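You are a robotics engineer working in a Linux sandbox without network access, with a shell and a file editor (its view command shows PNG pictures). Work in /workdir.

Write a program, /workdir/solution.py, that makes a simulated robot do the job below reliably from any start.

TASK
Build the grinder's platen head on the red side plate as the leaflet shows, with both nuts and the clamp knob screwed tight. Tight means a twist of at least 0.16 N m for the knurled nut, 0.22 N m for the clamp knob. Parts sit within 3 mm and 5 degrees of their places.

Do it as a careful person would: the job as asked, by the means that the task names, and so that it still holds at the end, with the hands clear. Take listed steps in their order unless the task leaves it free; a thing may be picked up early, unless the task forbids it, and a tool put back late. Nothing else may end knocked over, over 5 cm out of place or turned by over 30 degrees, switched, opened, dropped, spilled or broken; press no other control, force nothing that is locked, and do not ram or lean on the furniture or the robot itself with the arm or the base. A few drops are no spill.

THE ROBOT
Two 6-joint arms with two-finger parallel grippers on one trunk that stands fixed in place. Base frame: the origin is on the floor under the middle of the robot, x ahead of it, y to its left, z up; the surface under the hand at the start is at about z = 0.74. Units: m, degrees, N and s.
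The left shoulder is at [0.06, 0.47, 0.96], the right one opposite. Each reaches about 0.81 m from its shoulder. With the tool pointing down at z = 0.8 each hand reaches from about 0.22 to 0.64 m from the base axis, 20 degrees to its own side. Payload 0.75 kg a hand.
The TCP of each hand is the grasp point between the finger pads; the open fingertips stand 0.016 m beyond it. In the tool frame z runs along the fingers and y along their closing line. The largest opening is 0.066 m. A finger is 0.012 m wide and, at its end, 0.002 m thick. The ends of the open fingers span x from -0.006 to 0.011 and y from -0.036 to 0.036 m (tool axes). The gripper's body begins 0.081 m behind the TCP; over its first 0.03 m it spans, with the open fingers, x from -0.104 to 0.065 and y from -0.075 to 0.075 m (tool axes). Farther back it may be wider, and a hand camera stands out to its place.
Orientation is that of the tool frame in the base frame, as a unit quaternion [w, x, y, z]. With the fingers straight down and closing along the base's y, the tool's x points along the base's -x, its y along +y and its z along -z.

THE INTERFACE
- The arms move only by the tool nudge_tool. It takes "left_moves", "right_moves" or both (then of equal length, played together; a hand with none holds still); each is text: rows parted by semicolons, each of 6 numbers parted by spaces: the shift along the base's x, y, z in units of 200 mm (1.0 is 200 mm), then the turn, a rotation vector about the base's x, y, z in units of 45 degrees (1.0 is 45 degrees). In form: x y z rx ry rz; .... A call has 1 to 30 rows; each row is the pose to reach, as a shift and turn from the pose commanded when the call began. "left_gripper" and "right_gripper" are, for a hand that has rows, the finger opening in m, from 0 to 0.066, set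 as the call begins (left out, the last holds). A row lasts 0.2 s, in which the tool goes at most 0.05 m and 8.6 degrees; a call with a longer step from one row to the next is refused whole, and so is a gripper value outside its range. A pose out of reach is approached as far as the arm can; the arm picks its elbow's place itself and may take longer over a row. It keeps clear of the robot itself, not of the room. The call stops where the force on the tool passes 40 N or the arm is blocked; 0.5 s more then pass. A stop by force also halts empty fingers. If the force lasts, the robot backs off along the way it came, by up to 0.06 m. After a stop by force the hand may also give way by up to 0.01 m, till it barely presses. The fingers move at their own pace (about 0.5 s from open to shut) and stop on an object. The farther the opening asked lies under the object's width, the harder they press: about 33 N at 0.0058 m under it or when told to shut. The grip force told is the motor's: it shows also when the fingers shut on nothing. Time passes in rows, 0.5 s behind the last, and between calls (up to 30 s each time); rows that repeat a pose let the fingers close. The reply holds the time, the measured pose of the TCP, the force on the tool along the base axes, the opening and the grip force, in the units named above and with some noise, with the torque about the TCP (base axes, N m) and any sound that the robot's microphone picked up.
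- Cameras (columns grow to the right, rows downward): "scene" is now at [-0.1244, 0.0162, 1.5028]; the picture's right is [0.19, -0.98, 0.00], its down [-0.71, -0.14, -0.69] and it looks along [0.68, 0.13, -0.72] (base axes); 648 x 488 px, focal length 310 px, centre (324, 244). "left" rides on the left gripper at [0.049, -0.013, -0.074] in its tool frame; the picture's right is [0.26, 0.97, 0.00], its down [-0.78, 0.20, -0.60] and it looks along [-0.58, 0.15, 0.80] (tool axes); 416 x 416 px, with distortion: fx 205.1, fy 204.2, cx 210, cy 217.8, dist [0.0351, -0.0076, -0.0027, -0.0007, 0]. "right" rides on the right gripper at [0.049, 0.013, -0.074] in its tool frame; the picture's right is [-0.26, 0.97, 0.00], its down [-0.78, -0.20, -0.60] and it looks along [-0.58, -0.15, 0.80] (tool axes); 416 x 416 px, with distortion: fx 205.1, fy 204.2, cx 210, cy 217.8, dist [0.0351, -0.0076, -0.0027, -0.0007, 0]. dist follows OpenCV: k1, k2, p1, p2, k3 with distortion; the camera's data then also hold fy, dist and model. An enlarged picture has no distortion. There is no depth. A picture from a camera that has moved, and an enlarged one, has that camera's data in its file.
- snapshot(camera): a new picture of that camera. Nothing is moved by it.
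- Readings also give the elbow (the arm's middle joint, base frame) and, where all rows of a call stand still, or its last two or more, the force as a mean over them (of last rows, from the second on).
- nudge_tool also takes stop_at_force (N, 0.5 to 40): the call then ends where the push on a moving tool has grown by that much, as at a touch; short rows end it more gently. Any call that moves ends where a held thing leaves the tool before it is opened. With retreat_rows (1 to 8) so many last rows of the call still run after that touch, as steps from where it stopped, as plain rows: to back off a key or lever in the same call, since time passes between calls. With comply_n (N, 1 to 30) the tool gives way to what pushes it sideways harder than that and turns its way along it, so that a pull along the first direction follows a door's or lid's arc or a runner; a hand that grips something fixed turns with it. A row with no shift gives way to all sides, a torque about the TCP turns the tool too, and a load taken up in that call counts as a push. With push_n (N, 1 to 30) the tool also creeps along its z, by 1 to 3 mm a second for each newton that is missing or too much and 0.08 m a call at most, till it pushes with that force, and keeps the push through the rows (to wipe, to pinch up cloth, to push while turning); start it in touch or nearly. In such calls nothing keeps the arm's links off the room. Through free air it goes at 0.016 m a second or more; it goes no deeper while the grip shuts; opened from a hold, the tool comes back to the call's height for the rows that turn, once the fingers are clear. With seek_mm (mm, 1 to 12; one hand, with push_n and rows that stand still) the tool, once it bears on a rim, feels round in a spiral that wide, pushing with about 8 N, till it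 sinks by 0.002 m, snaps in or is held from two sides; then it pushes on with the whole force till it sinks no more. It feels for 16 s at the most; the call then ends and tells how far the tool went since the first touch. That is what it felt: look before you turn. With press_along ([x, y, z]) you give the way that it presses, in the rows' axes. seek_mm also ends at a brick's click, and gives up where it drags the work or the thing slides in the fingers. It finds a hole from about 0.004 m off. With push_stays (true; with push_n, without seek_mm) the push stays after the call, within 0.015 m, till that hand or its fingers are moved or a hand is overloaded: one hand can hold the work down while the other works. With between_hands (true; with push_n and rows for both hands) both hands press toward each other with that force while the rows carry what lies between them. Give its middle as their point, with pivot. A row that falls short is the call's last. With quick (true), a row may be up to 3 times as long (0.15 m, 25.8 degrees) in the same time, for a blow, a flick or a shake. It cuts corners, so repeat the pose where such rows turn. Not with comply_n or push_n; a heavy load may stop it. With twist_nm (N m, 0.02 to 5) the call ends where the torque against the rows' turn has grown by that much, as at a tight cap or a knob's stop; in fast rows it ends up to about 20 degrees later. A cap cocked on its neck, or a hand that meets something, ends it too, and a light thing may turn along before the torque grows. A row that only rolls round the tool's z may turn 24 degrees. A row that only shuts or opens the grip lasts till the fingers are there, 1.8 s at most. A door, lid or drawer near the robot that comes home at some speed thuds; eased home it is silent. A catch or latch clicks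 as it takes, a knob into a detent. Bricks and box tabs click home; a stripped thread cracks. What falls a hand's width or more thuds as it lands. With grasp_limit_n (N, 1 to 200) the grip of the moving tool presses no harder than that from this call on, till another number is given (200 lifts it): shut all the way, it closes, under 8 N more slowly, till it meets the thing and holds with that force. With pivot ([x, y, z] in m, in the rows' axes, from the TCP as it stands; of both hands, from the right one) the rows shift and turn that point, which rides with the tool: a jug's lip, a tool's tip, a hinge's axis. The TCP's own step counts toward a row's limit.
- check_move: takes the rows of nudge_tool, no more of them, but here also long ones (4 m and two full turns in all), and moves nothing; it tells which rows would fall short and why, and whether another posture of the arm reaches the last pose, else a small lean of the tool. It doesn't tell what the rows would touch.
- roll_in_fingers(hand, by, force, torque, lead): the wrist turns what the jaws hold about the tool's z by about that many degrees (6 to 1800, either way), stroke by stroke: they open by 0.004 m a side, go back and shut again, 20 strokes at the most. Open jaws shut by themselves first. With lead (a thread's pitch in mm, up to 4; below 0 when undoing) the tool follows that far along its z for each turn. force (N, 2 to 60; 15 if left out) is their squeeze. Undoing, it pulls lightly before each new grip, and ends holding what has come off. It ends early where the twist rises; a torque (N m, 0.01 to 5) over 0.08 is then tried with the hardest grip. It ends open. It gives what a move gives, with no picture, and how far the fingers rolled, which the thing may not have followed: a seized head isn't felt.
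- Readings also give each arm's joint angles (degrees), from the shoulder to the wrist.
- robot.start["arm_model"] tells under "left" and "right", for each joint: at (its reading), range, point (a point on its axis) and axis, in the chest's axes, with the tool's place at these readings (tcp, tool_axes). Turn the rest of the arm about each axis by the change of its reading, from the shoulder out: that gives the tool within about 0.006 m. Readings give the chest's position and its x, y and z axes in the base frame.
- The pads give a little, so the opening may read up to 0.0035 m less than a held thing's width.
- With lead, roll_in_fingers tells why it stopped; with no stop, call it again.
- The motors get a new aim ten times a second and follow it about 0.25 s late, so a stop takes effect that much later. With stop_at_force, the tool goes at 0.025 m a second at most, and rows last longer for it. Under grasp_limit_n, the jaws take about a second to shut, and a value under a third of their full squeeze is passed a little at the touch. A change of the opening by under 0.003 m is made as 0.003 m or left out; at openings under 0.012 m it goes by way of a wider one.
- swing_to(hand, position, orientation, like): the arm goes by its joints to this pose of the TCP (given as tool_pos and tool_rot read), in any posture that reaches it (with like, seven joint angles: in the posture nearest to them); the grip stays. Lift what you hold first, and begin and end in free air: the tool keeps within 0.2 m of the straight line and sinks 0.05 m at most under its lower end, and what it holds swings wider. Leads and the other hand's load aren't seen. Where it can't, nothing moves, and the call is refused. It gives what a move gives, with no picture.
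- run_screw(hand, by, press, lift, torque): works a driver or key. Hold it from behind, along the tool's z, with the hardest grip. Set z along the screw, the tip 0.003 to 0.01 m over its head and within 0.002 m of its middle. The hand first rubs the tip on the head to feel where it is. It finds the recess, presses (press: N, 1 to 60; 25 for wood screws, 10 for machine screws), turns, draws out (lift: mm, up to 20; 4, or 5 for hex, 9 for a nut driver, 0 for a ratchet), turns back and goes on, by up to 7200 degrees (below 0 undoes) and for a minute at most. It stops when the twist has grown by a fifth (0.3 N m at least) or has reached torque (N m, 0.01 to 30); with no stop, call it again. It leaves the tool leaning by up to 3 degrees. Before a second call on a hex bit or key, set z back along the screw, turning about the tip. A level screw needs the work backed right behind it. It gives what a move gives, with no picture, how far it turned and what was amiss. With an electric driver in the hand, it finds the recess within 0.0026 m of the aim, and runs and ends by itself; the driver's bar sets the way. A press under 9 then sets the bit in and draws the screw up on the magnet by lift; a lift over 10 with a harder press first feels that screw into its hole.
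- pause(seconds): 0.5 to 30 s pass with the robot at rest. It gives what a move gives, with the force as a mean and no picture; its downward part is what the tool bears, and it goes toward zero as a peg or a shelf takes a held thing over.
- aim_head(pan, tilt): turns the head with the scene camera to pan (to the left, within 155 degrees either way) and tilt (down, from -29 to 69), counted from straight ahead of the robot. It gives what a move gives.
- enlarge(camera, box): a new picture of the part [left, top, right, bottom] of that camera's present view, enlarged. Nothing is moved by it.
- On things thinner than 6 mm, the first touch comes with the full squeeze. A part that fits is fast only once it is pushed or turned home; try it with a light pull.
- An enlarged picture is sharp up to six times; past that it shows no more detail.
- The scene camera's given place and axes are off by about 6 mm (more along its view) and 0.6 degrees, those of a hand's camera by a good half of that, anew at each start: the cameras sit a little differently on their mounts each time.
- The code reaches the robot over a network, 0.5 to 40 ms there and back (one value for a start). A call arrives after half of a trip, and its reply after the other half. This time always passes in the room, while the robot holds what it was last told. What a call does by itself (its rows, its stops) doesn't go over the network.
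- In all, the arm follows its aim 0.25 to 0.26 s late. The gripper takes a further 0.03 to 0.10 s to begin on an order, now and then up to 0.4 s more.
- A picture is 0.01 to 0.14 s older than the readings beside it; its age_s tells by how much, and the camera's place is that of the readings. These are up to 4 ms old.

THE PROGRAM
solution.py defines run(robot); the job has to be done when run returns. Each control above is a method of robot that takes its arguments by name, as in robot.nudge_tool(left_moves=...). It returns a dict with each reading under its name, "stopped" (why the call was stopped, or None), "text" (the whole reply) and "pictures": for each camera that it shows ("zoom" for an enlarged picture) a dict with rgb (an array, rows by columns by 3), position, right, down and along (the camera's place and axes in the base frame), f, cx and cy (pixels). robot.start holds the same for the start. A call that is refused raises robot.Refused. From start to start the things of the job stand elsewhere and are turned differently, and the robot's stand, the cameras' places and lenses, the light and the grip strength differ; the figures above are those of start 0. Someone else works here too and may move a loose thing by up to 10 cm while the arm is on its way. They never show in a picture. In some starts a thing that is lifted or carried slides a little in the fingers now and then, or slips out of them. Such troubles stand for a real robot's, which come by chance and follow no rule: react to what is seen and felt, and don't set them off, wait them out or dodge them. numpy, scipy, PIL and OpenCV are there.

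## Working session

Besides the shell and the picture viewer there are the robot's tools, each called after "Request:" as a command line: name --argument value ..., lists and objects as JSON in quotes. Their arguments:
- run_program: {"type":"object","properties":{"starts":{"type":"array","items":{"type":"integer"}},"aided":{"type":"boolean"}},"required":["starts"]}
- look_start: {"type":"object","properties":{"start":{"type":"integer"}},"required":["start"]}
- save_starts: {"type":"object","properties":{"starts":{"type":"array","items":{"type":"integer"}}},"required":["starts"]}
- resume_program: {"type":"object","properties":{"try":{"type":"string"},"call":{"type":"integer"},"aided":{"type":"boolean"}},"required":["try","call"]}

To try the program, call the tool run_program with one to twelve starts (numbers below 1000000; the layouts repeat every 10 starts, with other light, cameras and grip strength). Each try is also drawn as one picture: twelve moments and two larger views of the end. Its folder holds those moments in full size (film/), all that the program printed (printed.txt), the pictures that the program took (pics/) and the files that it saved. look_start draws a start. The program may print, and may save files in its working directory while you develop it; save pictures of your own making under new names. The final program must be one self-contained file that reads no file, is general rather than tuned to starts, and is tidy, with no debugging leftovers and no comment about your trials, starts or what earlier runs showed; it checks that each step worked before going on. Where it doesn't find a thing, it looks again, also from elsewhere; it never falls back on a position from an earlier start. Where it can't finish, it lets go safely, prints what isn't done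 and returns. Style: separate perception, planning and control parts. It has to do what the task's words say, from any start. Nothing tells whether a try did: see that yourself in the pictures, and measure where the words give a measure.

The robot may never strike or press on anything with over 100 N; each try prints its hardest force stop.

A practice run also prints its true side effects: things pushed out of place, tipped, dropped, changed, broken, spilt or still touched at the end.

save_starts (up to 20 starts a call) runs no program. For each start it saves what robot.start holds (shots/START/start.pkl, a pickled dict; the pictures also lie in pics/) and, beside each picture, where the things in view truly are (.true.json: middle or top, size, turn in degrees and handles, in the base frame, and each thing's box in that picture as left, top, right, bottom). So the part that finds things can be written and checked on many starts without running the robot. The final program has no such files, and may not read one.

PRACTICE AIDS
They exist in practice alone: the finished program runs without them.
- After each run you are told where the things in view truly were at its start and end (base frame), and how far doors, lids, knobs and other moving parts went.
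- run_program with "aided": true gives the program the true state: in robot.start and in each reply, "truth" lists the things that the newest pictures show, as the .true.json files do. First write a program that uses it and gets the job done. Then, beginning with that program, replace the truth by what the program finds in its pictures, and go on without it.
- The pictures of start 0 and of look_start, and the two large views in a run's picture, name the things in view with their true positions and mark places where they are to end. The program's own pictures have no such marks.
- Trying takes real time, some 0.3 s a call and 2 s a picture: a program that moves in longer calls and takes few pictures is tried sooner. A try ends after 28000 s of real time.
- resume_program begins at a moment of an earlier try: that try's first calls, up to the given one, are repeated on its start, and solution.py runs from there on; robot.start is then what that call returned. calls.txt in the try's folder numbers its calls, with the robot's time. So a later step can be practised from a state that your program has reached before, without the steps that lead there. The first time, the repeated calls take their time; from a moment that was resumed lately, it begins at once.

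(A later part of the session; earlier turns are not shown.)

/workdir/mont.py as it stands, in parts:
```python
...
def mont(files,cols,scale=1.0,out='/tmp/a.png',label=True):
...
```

View /tmp/a.png

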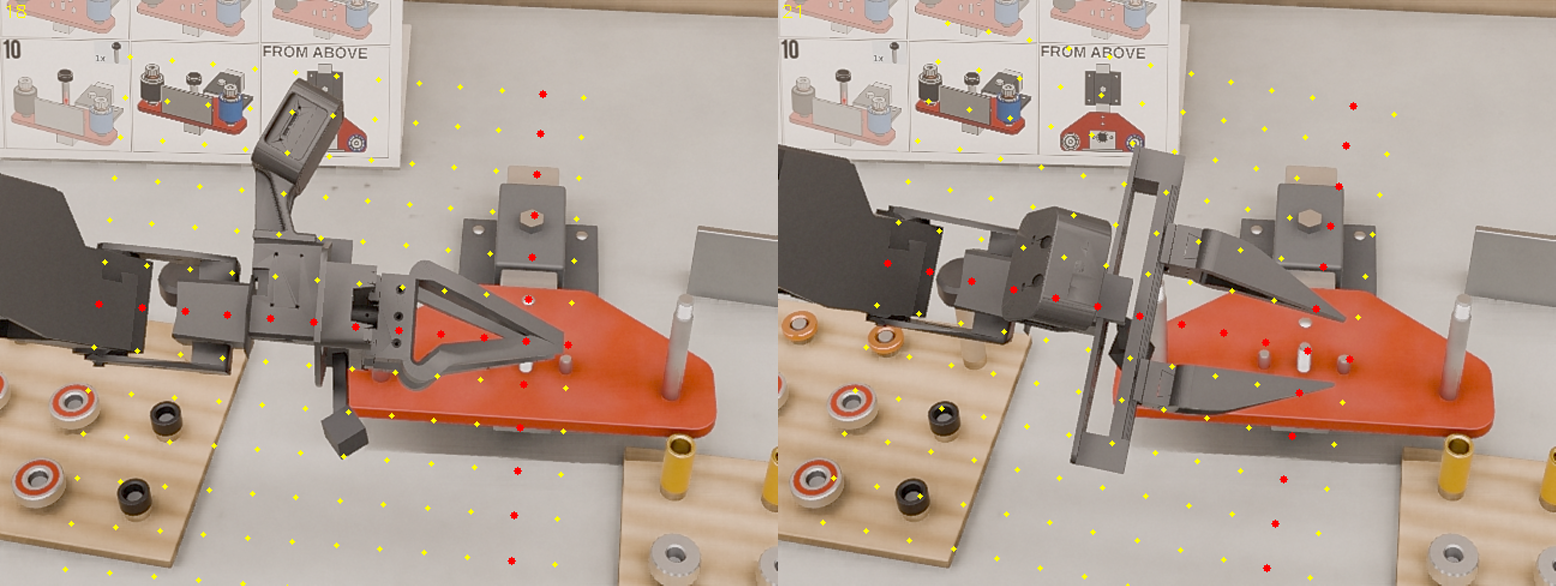

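View /tmp/b.png

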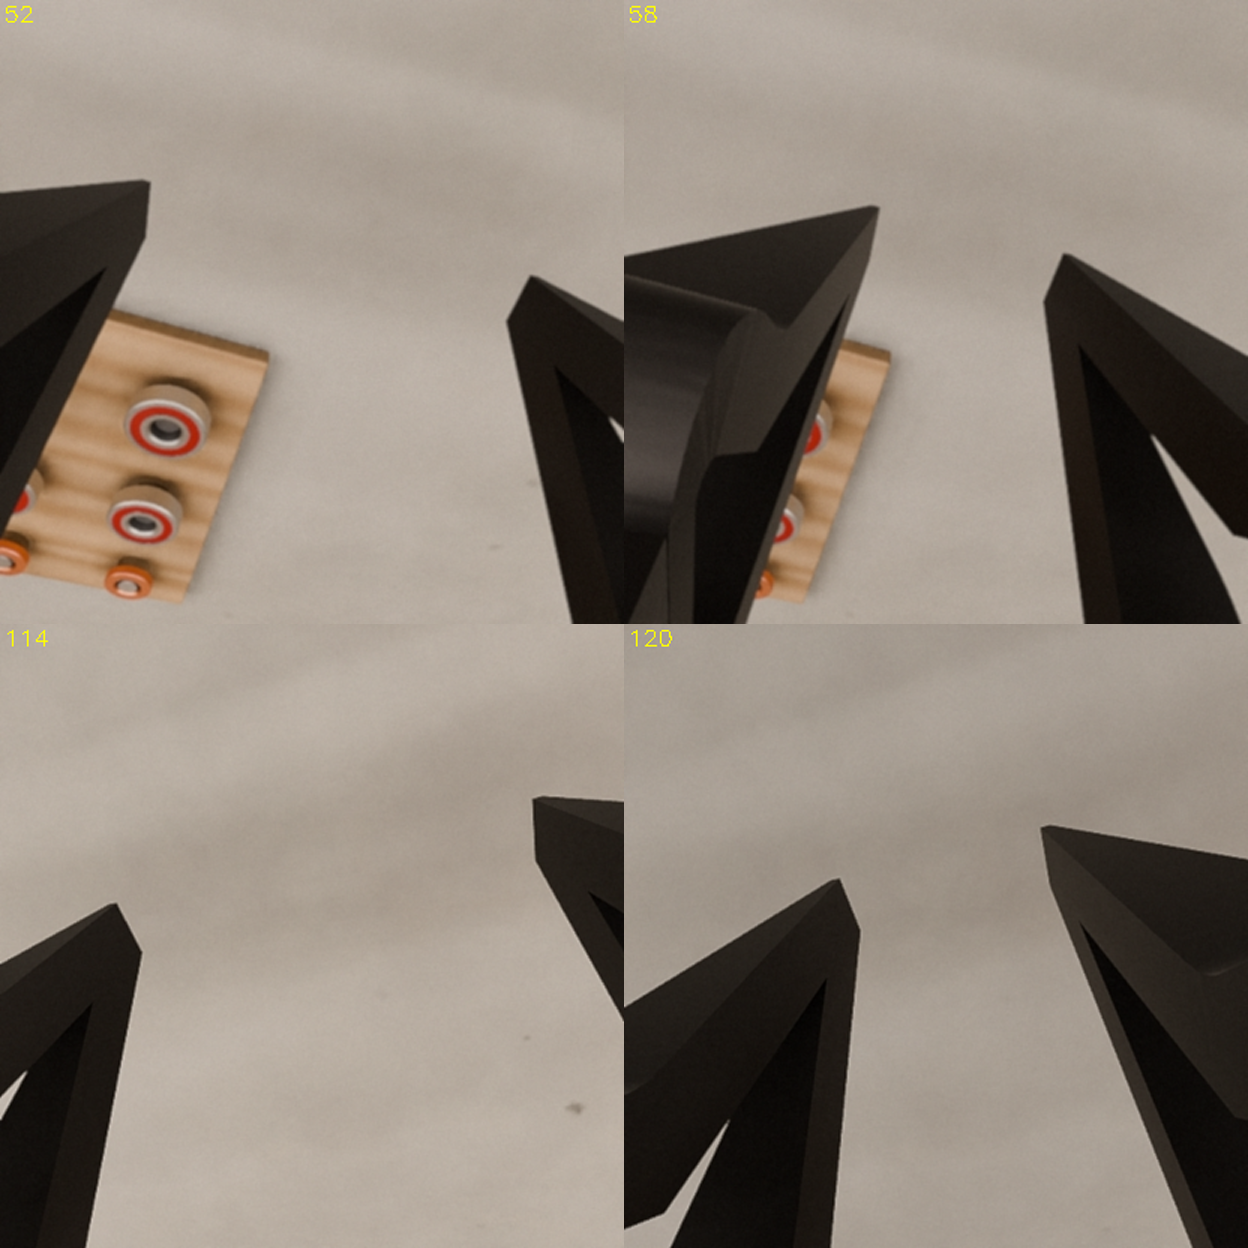

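```bash
cd /workdir; ls; wc -l *.py
```

```text
ba1.py
ba2.py
geo0.py
kin0.py
ld.py
lib0.py
mont.py
pics
poses0.pkl
runs
shots
solution.py
start0
vis0.py
   28 ba1.py
   57 ba2.py
   45 geo0.py
   31 kin0.py
   12 ld.py
   43 lib0.py
   16 mont.py
   55 solution.py
  107 vis0.py
  394 total
```

```bash
cd /workdir; cat lib0.py; cat vis0.py; cat geo0.py; cat kin0.py
```

```text
import numpy as np, time, cv2, pickle
from scipy.spatial.transform import Rotation as Rot
R0=np.diag([-1.,1,-1])
SH={'left':np.array([0.06,0.47,0.96]),'right':np.array([0.06,-0.47,0.96])}
def ori(az,tilt=0,roll=0):
    return (Rot.from_euler('z',az,degrees=True)*Rot.from_euler('y',-tilt,degrees=True)).as_matrix()@R0@Rot.from_euler('z',roll,degrees=True).as_matrix()
def azim(h,p): return np.degrees(np.arctan2(p[1]-SH[h][1],p[0]-SH[h][0]))
def q2R(q): return Rot.from_quat([q[1],q[2],q[3],q[0]]).as_matrix()
class B:
    def __init__(s,robot):
        s.r=robot; s.last=dict(robot.start); s.log=[]; s.n=0
        s.cmd={h:[np.array(robot.start[h+'_tool_pos']),q2R(robot.start[h+'_tool_rot'])] for h in SH}
        s.rec('start',{},robot.start)
    def rec(s,name,kw,r,tag=None):
        e={k:v for k,v in r.items() if k not in('pictures','text')}
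        e['name']=name;e['kw']=kw;e['tag']=tag;e['cmd']={h:[c[0].copy(),c[1].copy()] for h,c in s.cmd.items()}
        e['read']={k:v for k,v in s.last.items() if k.startswith(('left_','right_'))}
        e['pics']={}
        for c,p in r.get('pictures',{}).items():
            q=dict(p); q['png']=cv2.imencode('.png',q.pop('rgb'))[1]; e['pics'][c]=q
        s.log.append(e)
    def call(s,name,tag=None,**kw):
        r=getattr(s.r,name)(**kw)
        s.last.update({k:v for k,v in r.items() if k!='pictures'})
        s.rec(name,kw,r,tag); return r
    def save(s): pickle.dump(s.log,open('log.pkl','wb'))
    def pose(s,h): return np.array(s.last[h+'_tool_pos']),q2R(s.last[h+'_tool_rot'])
    def go(s,h,p,R=None,step=0.04,hold=1,tag=None,**kw):
        p0,Rc=s.cmd[h]; R=Rc if R is None else R
        d=np.array(p)-p0; w=Rot.from_matrix(R@Rc.T).as_rotvec(degrees=True)
        n=int(max(1,np.ceil(np.linalg.norm(d)/step),np.ceil(np.linalg.norm(w)/8)))
        v=np.r_[d/0.2,w/45]
        rows=[v*(i+1)/n for i in range(n)]+[v]*hold
        s.cmd[h]=[np.array(p,float),R]
        return s.call('nudge_tool',tag=tag,**{h+'_moves':'; '.join(' '.join('%.5f'%x for x in r) for r in rows[:30])},**kw)
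    def zoom(s,cam,c,z,tag=None):
        W,H=(648,488) if cam=='scene' else (416,416)
        w,h=W/z/2,H/z/2
        c=np.clip(c,[w,h],[W-w,H-h])
        return s.call('enlarge',tag=tag,camera=cam,box=[float(c[0]-w),float(c[1]-h),float(c[0]+w),float(c[1]+h)])
def proj(p,X):
    d=np.array(X)-p['position']
    return np.array([p['cx']+p['f']*d@p['right']/(d@p['along']),p['cy']+p['f']*d@p['down']/(d@p['along'])])
import numpy as np, cv2
from scipy.spatial.transform import Rotation as Rot
RED=np.array([1.,-1,0]); DARK=-np.ones(3)/3*1.5; ANY=np.zeros(3); BLUE=np.array([-1.,0,1]); WARM=np.array([1.,0,-1])
def frame(p=(0,0,0),R=None):
    T=np.eye(4); T[:3,3]=p
    if R is not None: T[:3,:3]=R
    return T
def inv(T): return frame(-T[:3,:3].T@T[:3,3],T[:3,:3].T)
def apply(T,X): return X@T[:3,:3].T+T[:3,3]
def twist(x): return frame(x[:3],Rot.from_rotvec(x[3:]).as_matrix())
def untwist(T): return np.r_[T[:3,3],Rot.from_matrix(T[:3,:3]).as_rotvec()]
class View:
    def __init__(s,pic):
        s.rgb=pic['rgb']; s.img=cv2.GaussianBlur(pic['rgb'].astype(np.float32),(0,0),0.8)
        R=np.column_stack([pic['right'],pic['down'],pic['along']]); u,_,v=np.linalg.svd(R)
        s.told=frame(pic['position'],u@v)
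        s.f=np.array([pic['f'],pic.get('fy',pic['f'])]); s.c=np.array([pic['cx'],pic['cy']])-0.5
        s.dist=pic.get('dist'); s.size=np.array(s.rgb.shape[1::-1])
        s.gx=cv2.Sobel(s.img,-1,1,0,ksize=3,scale=1/8); s.gy=cv2.Sobel(s.img,-1,0,1,ksize=3,scale=1/8)
    def pixels(s,X):
        xy=X[...,:2]/np.maximum(X[...,2:],1e-3)
        if s.dist is not None:
            k1,k2,p1,p2,k3=s.dist; x,y=xy[...,0],xy[...,1]; r=np.minimum(x*x+y*y,2.5); g=1+r*(k1+r*(k2+r*k3))
            xy=np.stack([x*g+2*p1*x*y+p2*(r+2*x*x),y*g+p1*(r+2*y*y)+2*p2*x*y],-1)
        return xy*s.f+s.c
    def read(s,img,uv): 
        uv=uv.astype(np.float32); return cv2.remap(img,uv[...,0],uv[...,1],cv2.INTER_LINEAR,borderMode=cv2.BORDER_REPLICATE)
ANG=np.arange(48)*np.pi/24; CIRC=np.c_[np.cos(ANG),np.sin(ANG)]
def lathe(prof,c=(0,0)):
    return np.vstack([np.c_[CIRC*r+c,np.full(48,z)] for r,z in prof])
def hidden(eye,X,solids):
    out=np.zeros(len(X),bool); D=X-eye
    a=np.maximum((D[:,:2]**2).sum(1),1e-12); dz=np.where(abs(D[:,2])<1e-9,1e-9,D[:,2])
    for cx,cy,r,z0,z1 in solids:
        o=eye[:2]-(cx,cy); b=D[:,:2]@o/a; disc=b*b-(o@o-r*r)/a; w=np.sqrt(np.maximum(disc,0))
        ta,tb=(z0-eye[2])/dz,(z1-eye[2])/dz
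        lo=np.maximum(np.maximum(-b-w,np.minimum(ta,tb)),0); hi=np.minimum(np.minimum(-b+w,np.maximum(ta,tb)),1)
        out|=(disc>0)&(lo<hi)
    return out
def outline(view,T,V,spacing):
    """hull samples: vertex idx i,j, weight w, outward normal"""
    C=apply(T,V); ok=np.flatnonzero(C[:,2]>0.01)
    if len(ok)<3: return None
    xy=C[ok,:2]/C[ok,2:]*view.f
    h=ok[cv2.convexHull(xy.astype(np.float32),returnPoints=False)[:,0]]
    i,j=h,np.roll(h,-1); P=C[:,:2]/np.maximum(C[:,2:],1e-3)*view.f
    l=np.linalg.norm(P[j]-P[i],axis=1); cum=np.r_[0,np.cumsum(l)]
    t=np.arange(spacing/2,cum[-1],spacing); k=np.searchsorted(cum,t)-1
    i,j,w=i[k],j[k],(t-cum[k])/l[k]
    w=w*C[i,2]/(w*C[i,2]+(1-w)*C[j,2])
    X=C[i]*(1-w[:,None])+C[j]*w[:,None]
    d=view.pixels(X+(C[j]-C[i])*1e-3)-view.pixels(X); d/=np.linalg.norm(d,axis=1,keepdims=True)+1e-12
    return i,j,w,np.c_[d[:,1],-d[:,0]]
def samples(view,T,shape,mask=None,spacing=4):
    """shape=(list of (V,cue), solids). returns idx into stacked vertices"""
    I,J,W,N,C,K=[],[],[],[],[],[]; off=0
    for k,(V,cue) in enumerate(shape[0]):
        o=outline(view,T,V,spacing)
        if o is not None:
            I.append(o[0]+off);J.append(o[1]+off);W.append(o[2]);N.append(o[3]);C.append(np.tile(cue,(len(o[0]),1)));K.append(np.full(len(o[0]),k))
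        off+=len(V)
    I,J,W,N,C,K=map(np.concatenate,(I,J,W,N,C,K))
    V=np.vstack([v for v,_ in shape[0]]); X=V[I]*(1-W[:,None])+V[J]*W[:,None]
    Xc=apply(T,X); uv=view.pixels(Xc)
    ok=(uv>3).all(1)&(uv<view.size-4).all(1)&(np.abs(Xc[:,:2]/Xc[:,2:])<1.3).all(1)&~hidden(inv(T)[:3,3],X,shape[1])
    if mask is not None:
        u=np.clip(uv.round().astype(int),0,view.size-1); ok&=mask[u[:,1],u[:,0]]==0
    return dict(I=I[ok],J=J[ok],W=W[ok],N=N[ok],C=C[ok],K=K[ok],X=X[ok])
def response(g,cue):
    return np.where(cue.any(-1),-(g*cue).sum(-1),np.linalg.norm(g,axis=-1)*0.8)
def score(view,uv,S,blur=0):
    gx,gy=view.gx,view.gy
    if blur: gx,gy=[cv2.GaussianBlur(g,(0,0),blur)*(1+blur*0.6) for g in(gx,gy)]
    g=view.read(gx,uv)*S['N'][:,:1]+view.read(gy,uv)*S['N'][:,1:]
    r=np.maximum(response(g,S['C']),0)
    return (r/(r+8)).mean(-1)
def measure(view,uv,S,reach):
    t=np.arange(-reach-1,reach+1.01,0.5); n=S['N']; tan=n[:,::-1]*[1,-1]
    P=uv[:,None]+t[None,:,None]*n[:,None]
    prof=sum(view.read(view.img,P+k*tan[:,None]) for k in(-1.2,0,1.2))/3
    r=response(prof[:,2:]-prof[:,:-2],S['C'][:,None]); t=t[1:-1]
    peak=(r[:,1:-1]>=r[:,:-2])&(r[:,1:-1]>r[:,2:])
    k=np.argmax(peak*r[:,1:-1]*np.exp(-0.5*(t[1:-1]/(0.7*reach))**2),1)+1; a=np.arange(len(uv))
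    l,m,h=r[a,k-1],r[a,k],r[a,k+1]
    off=t[k]+0.25*(l-h)/np.minimum(l-2*m+h,-1e-6)
    w=np.clip((m-2)/8,0,1)*peak[a,k-1]
    return uv+np.clip(off,-reach,reach)[:,None]*n,w
def refine(view,pose,x,sig,shape,mask=None,reaches=(8,5,3,2,2)):
    x=np.array(x,float); x0=np.zeros(len(x))
    for reach in reaches:
        T=pose(x); S=samples(view,T,shape,mask)
        if len(S['X'])<5: return x,0,S
        uv=view.pixels(apply(T,S['X'])); tgt,w=measure(view,uv,S,reach)
        J=np.stack([((view.pixels(apply(pose(x+d),S['X']))-uv)*S['N']).sum(1)/1e-5 for d in np.eye(len(x))*1e-5],1)
        r0=((tgt-uv)*S['N']).sum(1); dx=np.zeros(len(x))
        for it in range(6):
            r=r0-J@dx; ww=w/(1+(r/(0.3*reach))**2)
            dx=np.linalg.solve(J.T@(J*ww[:,None])/4+np.diag(1/sig**2),J.T@(ww*r0)/4-(x-x0)/sig**2)
        x=x+dx
    r=r0-J@dx; S['r']=r; S['w']=w; S['tgt']=tgt
    return x,float(np.mean((abs(r)<1)*(w>0.2))),S
def draw(view,T,S,scale=1):
    im=cv2.resize(view.rgb[...,::-1],None,fx=scale,fy=scale,interpolation=cv2.INTER_CUBIC)
    for k,u in enumerate(view.pixels(apply(T,S['X']))):
        good='r' in S and abs(S['r'][k])<1 and S['w'][k]>0.2
        cv2.circle(im,tuple(int(v) for v in np.round(((u+.5)*scale-.5)*8)),6,(0,255,0) if good else (255,0,255),-1,cv2.LINE_AA,3)
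    return im
from vis0 import *
G=dict(px=0.483,py=-0.0105,pz=0.80,hw=0.1165,xf=-0.027,xb=0.083,hb=0.039,xs=0.026,cr=0.012,th=0.009,bev=0.001,
 ay=0.09,ar=0.006,ah=0.074,tr=0.005,tz=0.09,tc=0.004,sx=0.014,sr=0.004,sz=0.022,sc=0.0032,piny=0.025,pr=0.004,pinz=0.011,pc=0.003,r1=0.052,r2=0.072,rr=0.0043,
 b_o=0.0138,b_i=0.0098,b_r=0.016,b_c=0.001,s_r=0.01,s_c=0.0008,w_r=0.012,w_c=0.0006,w_i=0.0075,sl_r=0.009,sl_c=0.0005,sl_i=0.0065,n_r=0.0145,n_c=0.001,n_i=0.005,n_i2=0.006,
 wh_r=0.0254,wh_c=0.002,wh_h=0.020,wh_i=0.017,k_r=0.0168,k_z=0.0205,k_c=0.003,k_c2=0.003,k_s=0.007,k_t=0.0385)
def rounded(P,r,n=8):
    out=[]
    for k in range(len(P)):
        a,b,c=P[k-1],P[k],P[(k+1)%len(P)]
        u=(b-a)/np.linalg.norm(b-a); v=(c-b)/np.linalg.norm(c-b)
        nu=np.array([u[1],-u[0]]); nv=np.array([v[1],-v[0]])
        cen=b-(nu+nv)*r/(1+nu@nv); a0=np.arctan2(nu[1],nu[0]); da=np.arccos(nu@nv)
        t=a0+da*np.linspace(0,1,n); out.append(np.c_[np.tile(cen,(n,1)),np.cos(t),np.sin(t)])
    return np.vstack(out)
def plate(g,bare=True):
    P=np.array([[g['xf'],-g['hw']],[g['xs'],-g['hw']],[g['xb'],-g['hb']],[g['xb'],g['hb']],[g['xs'],g['hw']],[g['xf'],g['hw']]])
    Q=rounded(P,g['cr']); b=g['bev']
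    V=np.vstack([np.c_[Q[:,:2]+Q[:,2:]*r,np.full(len(Q),z)] for r,z in[(g['cr']-b,0),(g['cr'],-b),(g['cr'],b-g['th']),(g['cr']-b,-g['th'])]])
    F=[(V,RED)]; S=[]; e=0.0003
    for sg in(1,-1):
        c=(0,sg*g['ay'])
        F+=[(lathe([(g['ar'],0),(g['ar'],g['ah']-0.001)],c),ANY),(lathe([(g['tr'],g['ah']),(g['tr'],g['tz']-(g['tr']-g['tc'])),(g['tc'],g['tz'])],c),ANY)]
        S+=[(*c,g['ar']-e,e,g['ah']-0.0015),(*c,g['tr']-e,g['ah']-0.003,g['tz']-0.0015)]
        c=(g['sx'],sg*g['piny'])
        F+=[(lathe([(g['pr'],0),(g['pr'],g['pinz']-(g['pr']-g['pc'])),(g['pc'],g['pinz'])],c),-RED)]
    F+=[(lathe([(g['sr'],0),(g['sr'],g['sz']-(g['sr']-g['sc'])),(g['sc'],g['sz'])],(g['sx'],0)),-RED)]
    F+=[(lathe([(g['rr'],0),(g['rr']*.7,0.001)],(g[k],0)),-RED) for k in('r1','r2')]
    return F,S
def drum(r,c,h): return lathe([(r-c,-h),(r,c-h),(r,h-c),(r-c,h)])
def part(g,n):
    if n=='sealed bearing': return [(drum(g['b_r'],g['b_c'],0.005),ANY),(lathe([(g['b_o'],0.005)]),RED),(lathe([(g['b_i'],0.005)]),-RED)],[]
    if n=='short spacer': return [(drum(g['s_r'],g['s_c'],0.006),DARK)],[]
    if n=='thrust washer': return [(drum(g['w_r'],g['w_c'],0.0025),WARM)],[]
    if n=='distance sleeve': return [(drum(g['sl_r'],g['sl_c'],0.018),WARM),(lathe([(g['sl_i'],0.017)]),DARK)],[]
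    if n=='knurled nut': return [(drum(g['n_r'],g['n_c'],0.007),ANY),(lathe([(g['n_i2'],0.007)]),ANY)],[]
    if 'wheel' in n: return [(drum(g['wh_r'],g['wh_c'],0.024),BLUE if 'blue' in n else DARK),(lathe([(g['wh_h'],0.024)]),-BLUE if 'blue' in n else -DARK)],[]
    if n=='clamp knob': return [(lathe([(g['k_r']-g['k_c2'],g['k_z']),(g['k_r'],g['k_z']+g['k_c2']),(g['k_r'],g['k_t']-g['k_c']),(g['k_r']-g['k_c'],g['k_t'])]),DARK)],[]
def place(shape,c):
    return [(V+c,cue) for V,cue in shape[0]],[(x+c[0],y+c[1],r,a+c[2],b+c[2]) for x,y,r,a,b in shape[1]]
def join(shapes): return sum((s[0] for s in shapes),[]),sum((s[1] for s in shapes),[])
def darkmask(view):
    m=(view.img.max(2)<75).astype(np.uint8)
    n,l,st,_=cv2.connectedComponentsWithStats(m); H,W=m.shape
    keep=[k for k in range(1,n) if st[k,4]>1500 and (st[k,1]+st[k,3]>=H-1 or st[k,0]==0 or st[k,0]+st[k,2]>=W-1)]
    return cv2.dilate(np.isin(l,keep).astype(np.uint8),np.ones((9,9)))
from vis0 import *
J6=[0,1,3,4,5,6]
SH={'left':np.array([0.06,0.47,0.96]),'right':np.array([0.06,-0.47,0.96])}
LINK=np.array([[0,0,0],[0,0,0],[0.05955,0,0.3],[0,0,0.2],[0,0,0.1],[0,0,0.1047]]); TIP=np.array([0,0,0.095])
def axes(h):
    s=-1 if h=='left' else 1
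    return np.array([[0,0,s],[0,1,0],[0,1,0],[0,0,s],[0,1,0],[0,0,s]],float)
def chain(h,q):
    A=axes(h); Rs=Rot.from_rotvec(A*np.asarray(q)[:,None]).as_matrix(); p=SH[h].copy(); R=np.eye(3); P=[];W=[];RR=[]
    for k in range(6):
        p=p+R@LINK[k]; P.append(p); W.append(R@A[k]); R=R@Rs[k]; RR.append(R)
    return frame(p+R@TIP,R),np.array(P),np.array(W),RR
def fk(h,q): return chain(h,q)[0]
def jac(h,q):
    T,P,W,_=chain(h,q); return np.c_[np.cross(W,T[:3,3]-P),W].T
def diff(A,B): return np.r_[A[:3,3]-B[:3,3],Rot.from_matrix(A[:3,:3]@B[:3,:3].T).as_rotvec()]
def q2R(q): return Rot.from_quat([q[1],q[2],q[3],q[0]]).as_matrix()
def joints(h,r):
    q=np.radians(np.array(r[h+'_joint angles'])[J6]); T=frame(r[h+'_tool_pos'],q2R(r[h+'_tool_rot']))
    w=np.array([2e4]*3+[1500]*3); J=jac(h,q)*w[:,None]
    return q+np.linalg.solve(J.T@J+np.eye(6)*2000**2,J.T@(diff(T,fk(h,q))*w))
def ik(h,T,q):
    q=np.array(q,float)
    for _ in range(40):
        e=diff(T,fk(h,q)); J=jac(h,q); d=np.linalg.solve(J.T@J+1e-6*np.eye(6),J.T@e); q+=d*min(1,0.3/max(abs(d).max(),1e-9))
        if abs(d).max()<1e-7: break
    return q
MASS=[0,0.8,0.32,0.41,0.12,0.75]; COM=np.array([[0,0,0],[0.01,0,0.21],[0,0,0.105],[0,0,0.05],[0,0,0.045],[-0.012,0,0.0]])
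def gravity(h,q):
    T,P,W,RR=chain(h,q); C=[P[k]+RR[k]@COM[k] for k in range(6)]
    return np.array([sum(W[j]@np.cross(C[k]-P[j],[0,0,-9.81*MASS[k]]) for k in range(j,6)) for j in range(6)])
```

```bash
cd /workdir; cat ba1.py; cat ba2.py; cat ld.py; cat mont.py; cat solution.py | tail -15; ls runs; ls shots/0 shots/0/pics; ls pics
```

```text
from ld import *; from geo0 import *; from mont import mont
import itertools
np.set_printoptions(suppress=True,precision=1,linewidth=200)
obs=[]
for run in('006','007'):
    L=load(run); T0=[e for e in L if e['name']=='snapshot'][0]['truth']; last=None
    for i,e,c,p in pics(L):
        if e['name']=='snapshot' and c in('left','right') and e['tag']!='fing':
            last=dict(run=run,i=i,h=c,read=e['read'],views=[View(p)]); obs.append(last)
        elif e['name']=='enlarge' and e['kw']['camera']!='scene' and e['tag']!='fingz': last['views'].append(View(p))
T0=[t for t in T0 if t['name']!='flat platen']
def world(g,cs): return join([place(plate(g),np.array([g['px'],g['py'],g['pz']]))]+[place(part(g,t['name']),c) for t,c in zip(T0,cs)])
cs=np.array([t['centre'] for t in T0])
if __name__=='__main__':
    W=world(G,cs); ims=[]
    for o in obs:
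        v=o['views'][0]; m=darkmask(v); pose=lambda x: inv(v.told@twist(x))
        S=samples(v,pose(np.zeros(6)),W,m,6); Xc=apply(inv(v.told),S['X'])
        H=np.radians(np.array(list(itertools.product(np.arange(-8,8.1,0.8),np.arange(-8,8.1,0.8),np.arange(-6,6.1,1.5)))))
        uv=v.pixels(np.einsum('nj,hjk->hnk',Xc,Rot.from_rotvec(H).as_matrix()))
        k=np.argmax(score(v,uv,S,3))
        x,q,S=refine(v,pose,np.r_[0,0,0,H[k]],np.array([.02]*3+[.2]*3),W,m,(12,9,7,5,3,2,2))
        o['T']=v.told@twist(x); o['q']=q
        d=o['T']@inv(v.told)
        print(o['run'],o['i'],o['h'],round(q,2),len(S['X']),(o['T'][:3,3]-v.told[:3,3])*1000,np.degrees(untwist(d)[3:]))
        ims.append(draw(v,pose(x),S))
    pickle.dump([(o['T'],o['q']) for o in obs],open('/tmp/init.pkl','wb'))
    mont(ims[::7],3,1,'/tmp/a.png')
from ba1 import *
import sys,os
init=pickle.load(open('/tmp/init.pkl','rb'))
for o,(T,q) in zip(obs,init): o['T']=T
L=load('006'); vs=[View(p) for i,e,c,p in pics(L,['plate','trayL','trayR','platen']) if e['name']=='enlarge']
obs.append(dict(run='scene',i=0,h='scene',views=vs,T=vs[0].told))
g=dict(G); cs0=cs.copy(); cs=cs.copy()
if os.path.exists('/tmp/ba.pkl') and len(sys.argv)>1:
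    g,cs,Ts=pickle.load(open('/tmp/ba.pkl','rb'))
    for o,T in zip(obs,Ts): o['T']=T
for o in obs: o['m']=[darkmask(v) if o['h']!='scene' and v.dist is not None else (cv2.dilate((v.img.max(2)<0).astype(np.uint8),np.ones((3,3)))) for v in o['views']]
keys=list(g); nG=len(keys); nC=2*len(cs)
def verts(g,cs): return np.vstack([v for v,_ in world(g,cs)[0]])
sched=eval(sys.argv[1]) if len(sys.argv)>1 else [(10,1),(10,1),(8,1),(8,1),(6,1),(6,1),(5,1),(4,1),(4,0),(3,0),(3,0),(2,0),(2,0)]
for reach,coarse in sched:
    V0=verts(g,cs); dV=[]
    for k in keys: g2=dict(g); g2[k]+=1e-5; dV.append((verts(g2,cs)-V0)/1e-5)
    for a in range(len(cs)):
        for b in range(2): c2=cs.copy(); c2[a,b]+=1e-5; dV.append((verts(g,c2)-V0)/1e-5)
    dV=np.array(dV); W=world(g,cs); n=nG+nC+6*len(obs); rowsJ=[]
    for oi,o in enumerate(obs):
        T=inv(o['T']); o['S']=[]
        for v,m in zip(o['views'],o['m']):
            if coarse and v.dist is None and o['h']!='scene': continue
            S=samples(v,T,W,m,5)
            if len(S['X'])<5: continue
            Xc=apply(T,S['X']); uv=v.pixels(Xc); rc=reach*(1 if v.dist is not None else 2)
            tgt,w=measure(v,uv,S,rc); r0=((tgt-uv)*S['N']).sum(1)
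            D=np.stack([((v.pixels(Xc+d)-uv)*S['N']).sum(1)/1e-6 for d in np.eye(3)*1e-6],1)
            dX=dV[:,S['I']]*(1-S['W'][:,None])+dV[:,S['J']]*S['W'][:,None]
            Jg=np.einsum('pnk,nk->np',dX,D@T[:3,:3]); Jc=np.c_[-D,np.cross(D,Xc)]
            rowsJ.append((oi,np.c_[Jg,Jc],r0,w,rc,S)); o['S'].append((v,S))
    dx=np.zeros(n)
    sig=np.r_[[0.03 if k in('px','py','pz') else (0.0005 if coarse else 0.003) for k in keys],[0.0004]*nC,np.tile([.012]*3+[.06]*3,len(obs))]
    cur=np.r_[[g[k]-G[k] for k in keys],(cs-cs0)[:,:2].ravel(),np.concatenate([untwist(inv(o['views'][0].told)@o['T']) for o in obs])]
    for it in range(5):
        A=np.diag(1/sig**2); bb=-cur/sig**2
        for oi,J,r0,w,rc,S in rowsJ:
            ix=np.r_[np.arange(nG+nC),nG+nC+6*oi+np.arange(6)]
            r=r0-J@dx[ix]; ww=w/(1+(r/(0.3*rc))**2)/(1 if not coarse else 9); S['r']=r; S['w']=w
            A[np.ix_(ix,ix)]+=J.T@(J*ww[:,None]); bb[ix]+=J.T@(ww*r0)
        dx=np.linalg.solve(A,bb)
    for k,d in zip(keys,dx): g[k]+=d
    cs[:,:2]+=dx[nG:nG+nC].reshape(-1,2)
    for oi,o in enumerate(obs): o['T']=o['T']@twist(dx[nG+nC+6*oi:][:6])
    rr=np.concatenate([x[5]['r'][x[3]>0.2] for x in rowsJ])
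    print(reach,round(np.median(abs(rr)),3),[round(g[k],4) for k in('px','py','pz','tz','ay')],flush=True)
pickle.dump((g,cs,[o['T'] for o in obs]),open('/tmp/ba.pkl','wb'))
cov=np.linalg.inv(A)
out=[]
for oi,o in enumerate(obs):
    o['q']=np.mean(np.concatenate([(abs(S['r'])<1)*(S['w']>.2) for v,S in o['S']])); k=nG+nC+6*oi
    out.append(dict(h=o['h'],run=o['run'],i=o['i'],read=o.get('read'),told=o['views'][0].told,T=o['T'],q=o['q'],cov=cov[k:k+6,k:k+6]))
pickle.dump(out,open('poses0.pkl','wb'))
print({k:round(float(v)*1000,2) for k,v in g.items()}); print([round(float(o['q']),2) for o in obs])
ims=[draw(v,inv(o['T']),S) for o in obs for v,S in o['S'] if v.dist is None and o['h']!='scene']
mont([ims[k] for k in(1,2,5,6,7,12,18,21,24,27,30,33)],4,1,'/tmp/a.png')
import pickle,cv2,numpy as np,glob
def load(run):
    L=pickle.load(open(glob.glob(f'runs/{run}*/log.pkl')[0],'rb'))
    for e in L:
        for c,p in e['pics'].items(): p['rgb']=cv2.imdecode(p.pop('png'),1)
    return L
def pics(L,tag=None):
    return [(i,e,c,p) for i,e in enumerate(L) for c,p in e['pics'].items() if tag is None or e['tag'] in tag]
def bgr(p,txt=None):
    im=p['rgb'][...,::-1].copy()
    if txt is not None: cv2.putText(im,str(txt),(2,14),0,0.5,(0,255,255),1)
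    return im
import sys,cv2,numpy as np
def mont(files,cols,scale=1.0,out='/tmp/a.png',label=True):
    ims=[]
    for f in files:
        im=cv2.imread(f) if isinstance(f,str) else f.copy()
        if scale!=1: im=cv2.resize(im,None,fx=scale,fy=scale,interpolation=cv2.INTER_AREA if scale<1 else cv2.INTER_CUBIC)
        if label and isinstance(f,str): cv2.putText(im,f.replace('runs/','').replace('pics/','')[-28:],(2,12),0,0.4,(0,255,255),1)
        ims.append(im)
    h=max(i.shape[0] for i in ims); w=max(i.shape[1] for i in ims)
    R=(len(ims)+cols-1)//cols
    W=np.zeros((R*h,cols*w,3),np.uint8)
    for k,im in enumerate(ims):
        W[(k//cols)*h:(k//cols)*h+im.shape[0],(k%cols)*w:(k%cols)*w+im.shape[1]]=im
    cv2.imwrite(out,W)
if __name__=='__main__':
    mont(sys.argv[4:],int(sys.argv[2]),float(sys.argv[3]),sys.argv[1])
def proj(p,X):
    d=np.array(X)-p['position']
    return np.array([p['cx']+p['f']*d@p['right']/(d@p['along']),p['cy']+p['f']*d@p['down']/(d@p['along'])])
def run(robot):
    b=B(robot)
    try: main(b)
    finally: b.save()
def main(b):
    b.go('right',[0.25,-0.55,1.05]); b.go('left',[0.33,0.05,1.05],hold=4,left_gripper=0.03)
    b.call('aim_head',pan=5,tilt=42)
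    p=b.call('snapshot',camera='scene')['pictures']['scene']
    for R in [ori(-90,40),ori(-90,40,-90),ori(-90,0,0),ori(-90,85,0),ori(-90,85,-48),ori(-90,85,42),ori(-90,85,-90)]:
        P=np.array([0.36,0.0,1.0]); b.go('left',P,R,hold=3)
        b.zoom('scene',proj(p,P-0.06*R[:,2]),4,'grip')
        b.call('snapshot',camera='left',tag='x')
002_start1
003_start0
004_start0
004_start1
004_start2
004_start3
004_start4
004_start5
004_start6
004_start7
004_start8
004_start9
005_start0
006_start0
007_start0
008_start0
shots/0:
pics
start.pkl

shots/0/pics:
000_left.json
000_left.png
000_left.true.json
000_right.json
000_right.png
000_right.true.json
000_scene.json
000_scene.png
000_scene.true.json
```

View /workdir/start0/pics/000_scene.png

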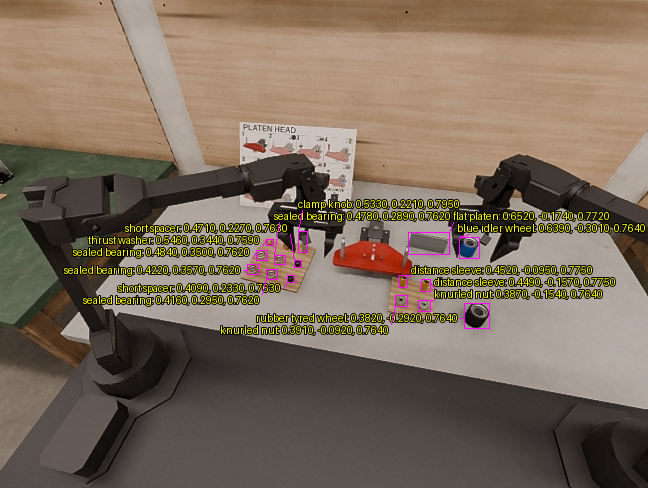

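```bash
cd /workdir; ls runs/004_start0/pics; python3 - <<'E'
import cv2,numpy as np
from mont import mont
ims=[]
for s in range(10):
    import glob
    f=glob.glob(f'runs/004_start{s}/pics/003_scene.png')[0]
    im=cv2.imread(f)[150:340,170:500]
    im=cv2.resize(im,None,fx=1.5,fy=1.5,interpolation=cv2.INTER_CUBIC); cv2.putText(im,str(s),(4,20),0,0.7,(0,255,255),2); ims.append(im)
mont(ims,3,1,'/tmp/a.png')
E
cp runs/004_start0/pics/005_zoom.png /tmp/b.png
```

```text
000_left.json
000_left.png
000_right.json
000_right.png
000_scene.json
000_scene.png
003_scene.json
003_scene.png
004_zoom.json
004_zoom.png
005_zoom.json
005_zoom.png
006_zoom.json
006_zoom.png
007_zoom.json
007_zoom.png
```

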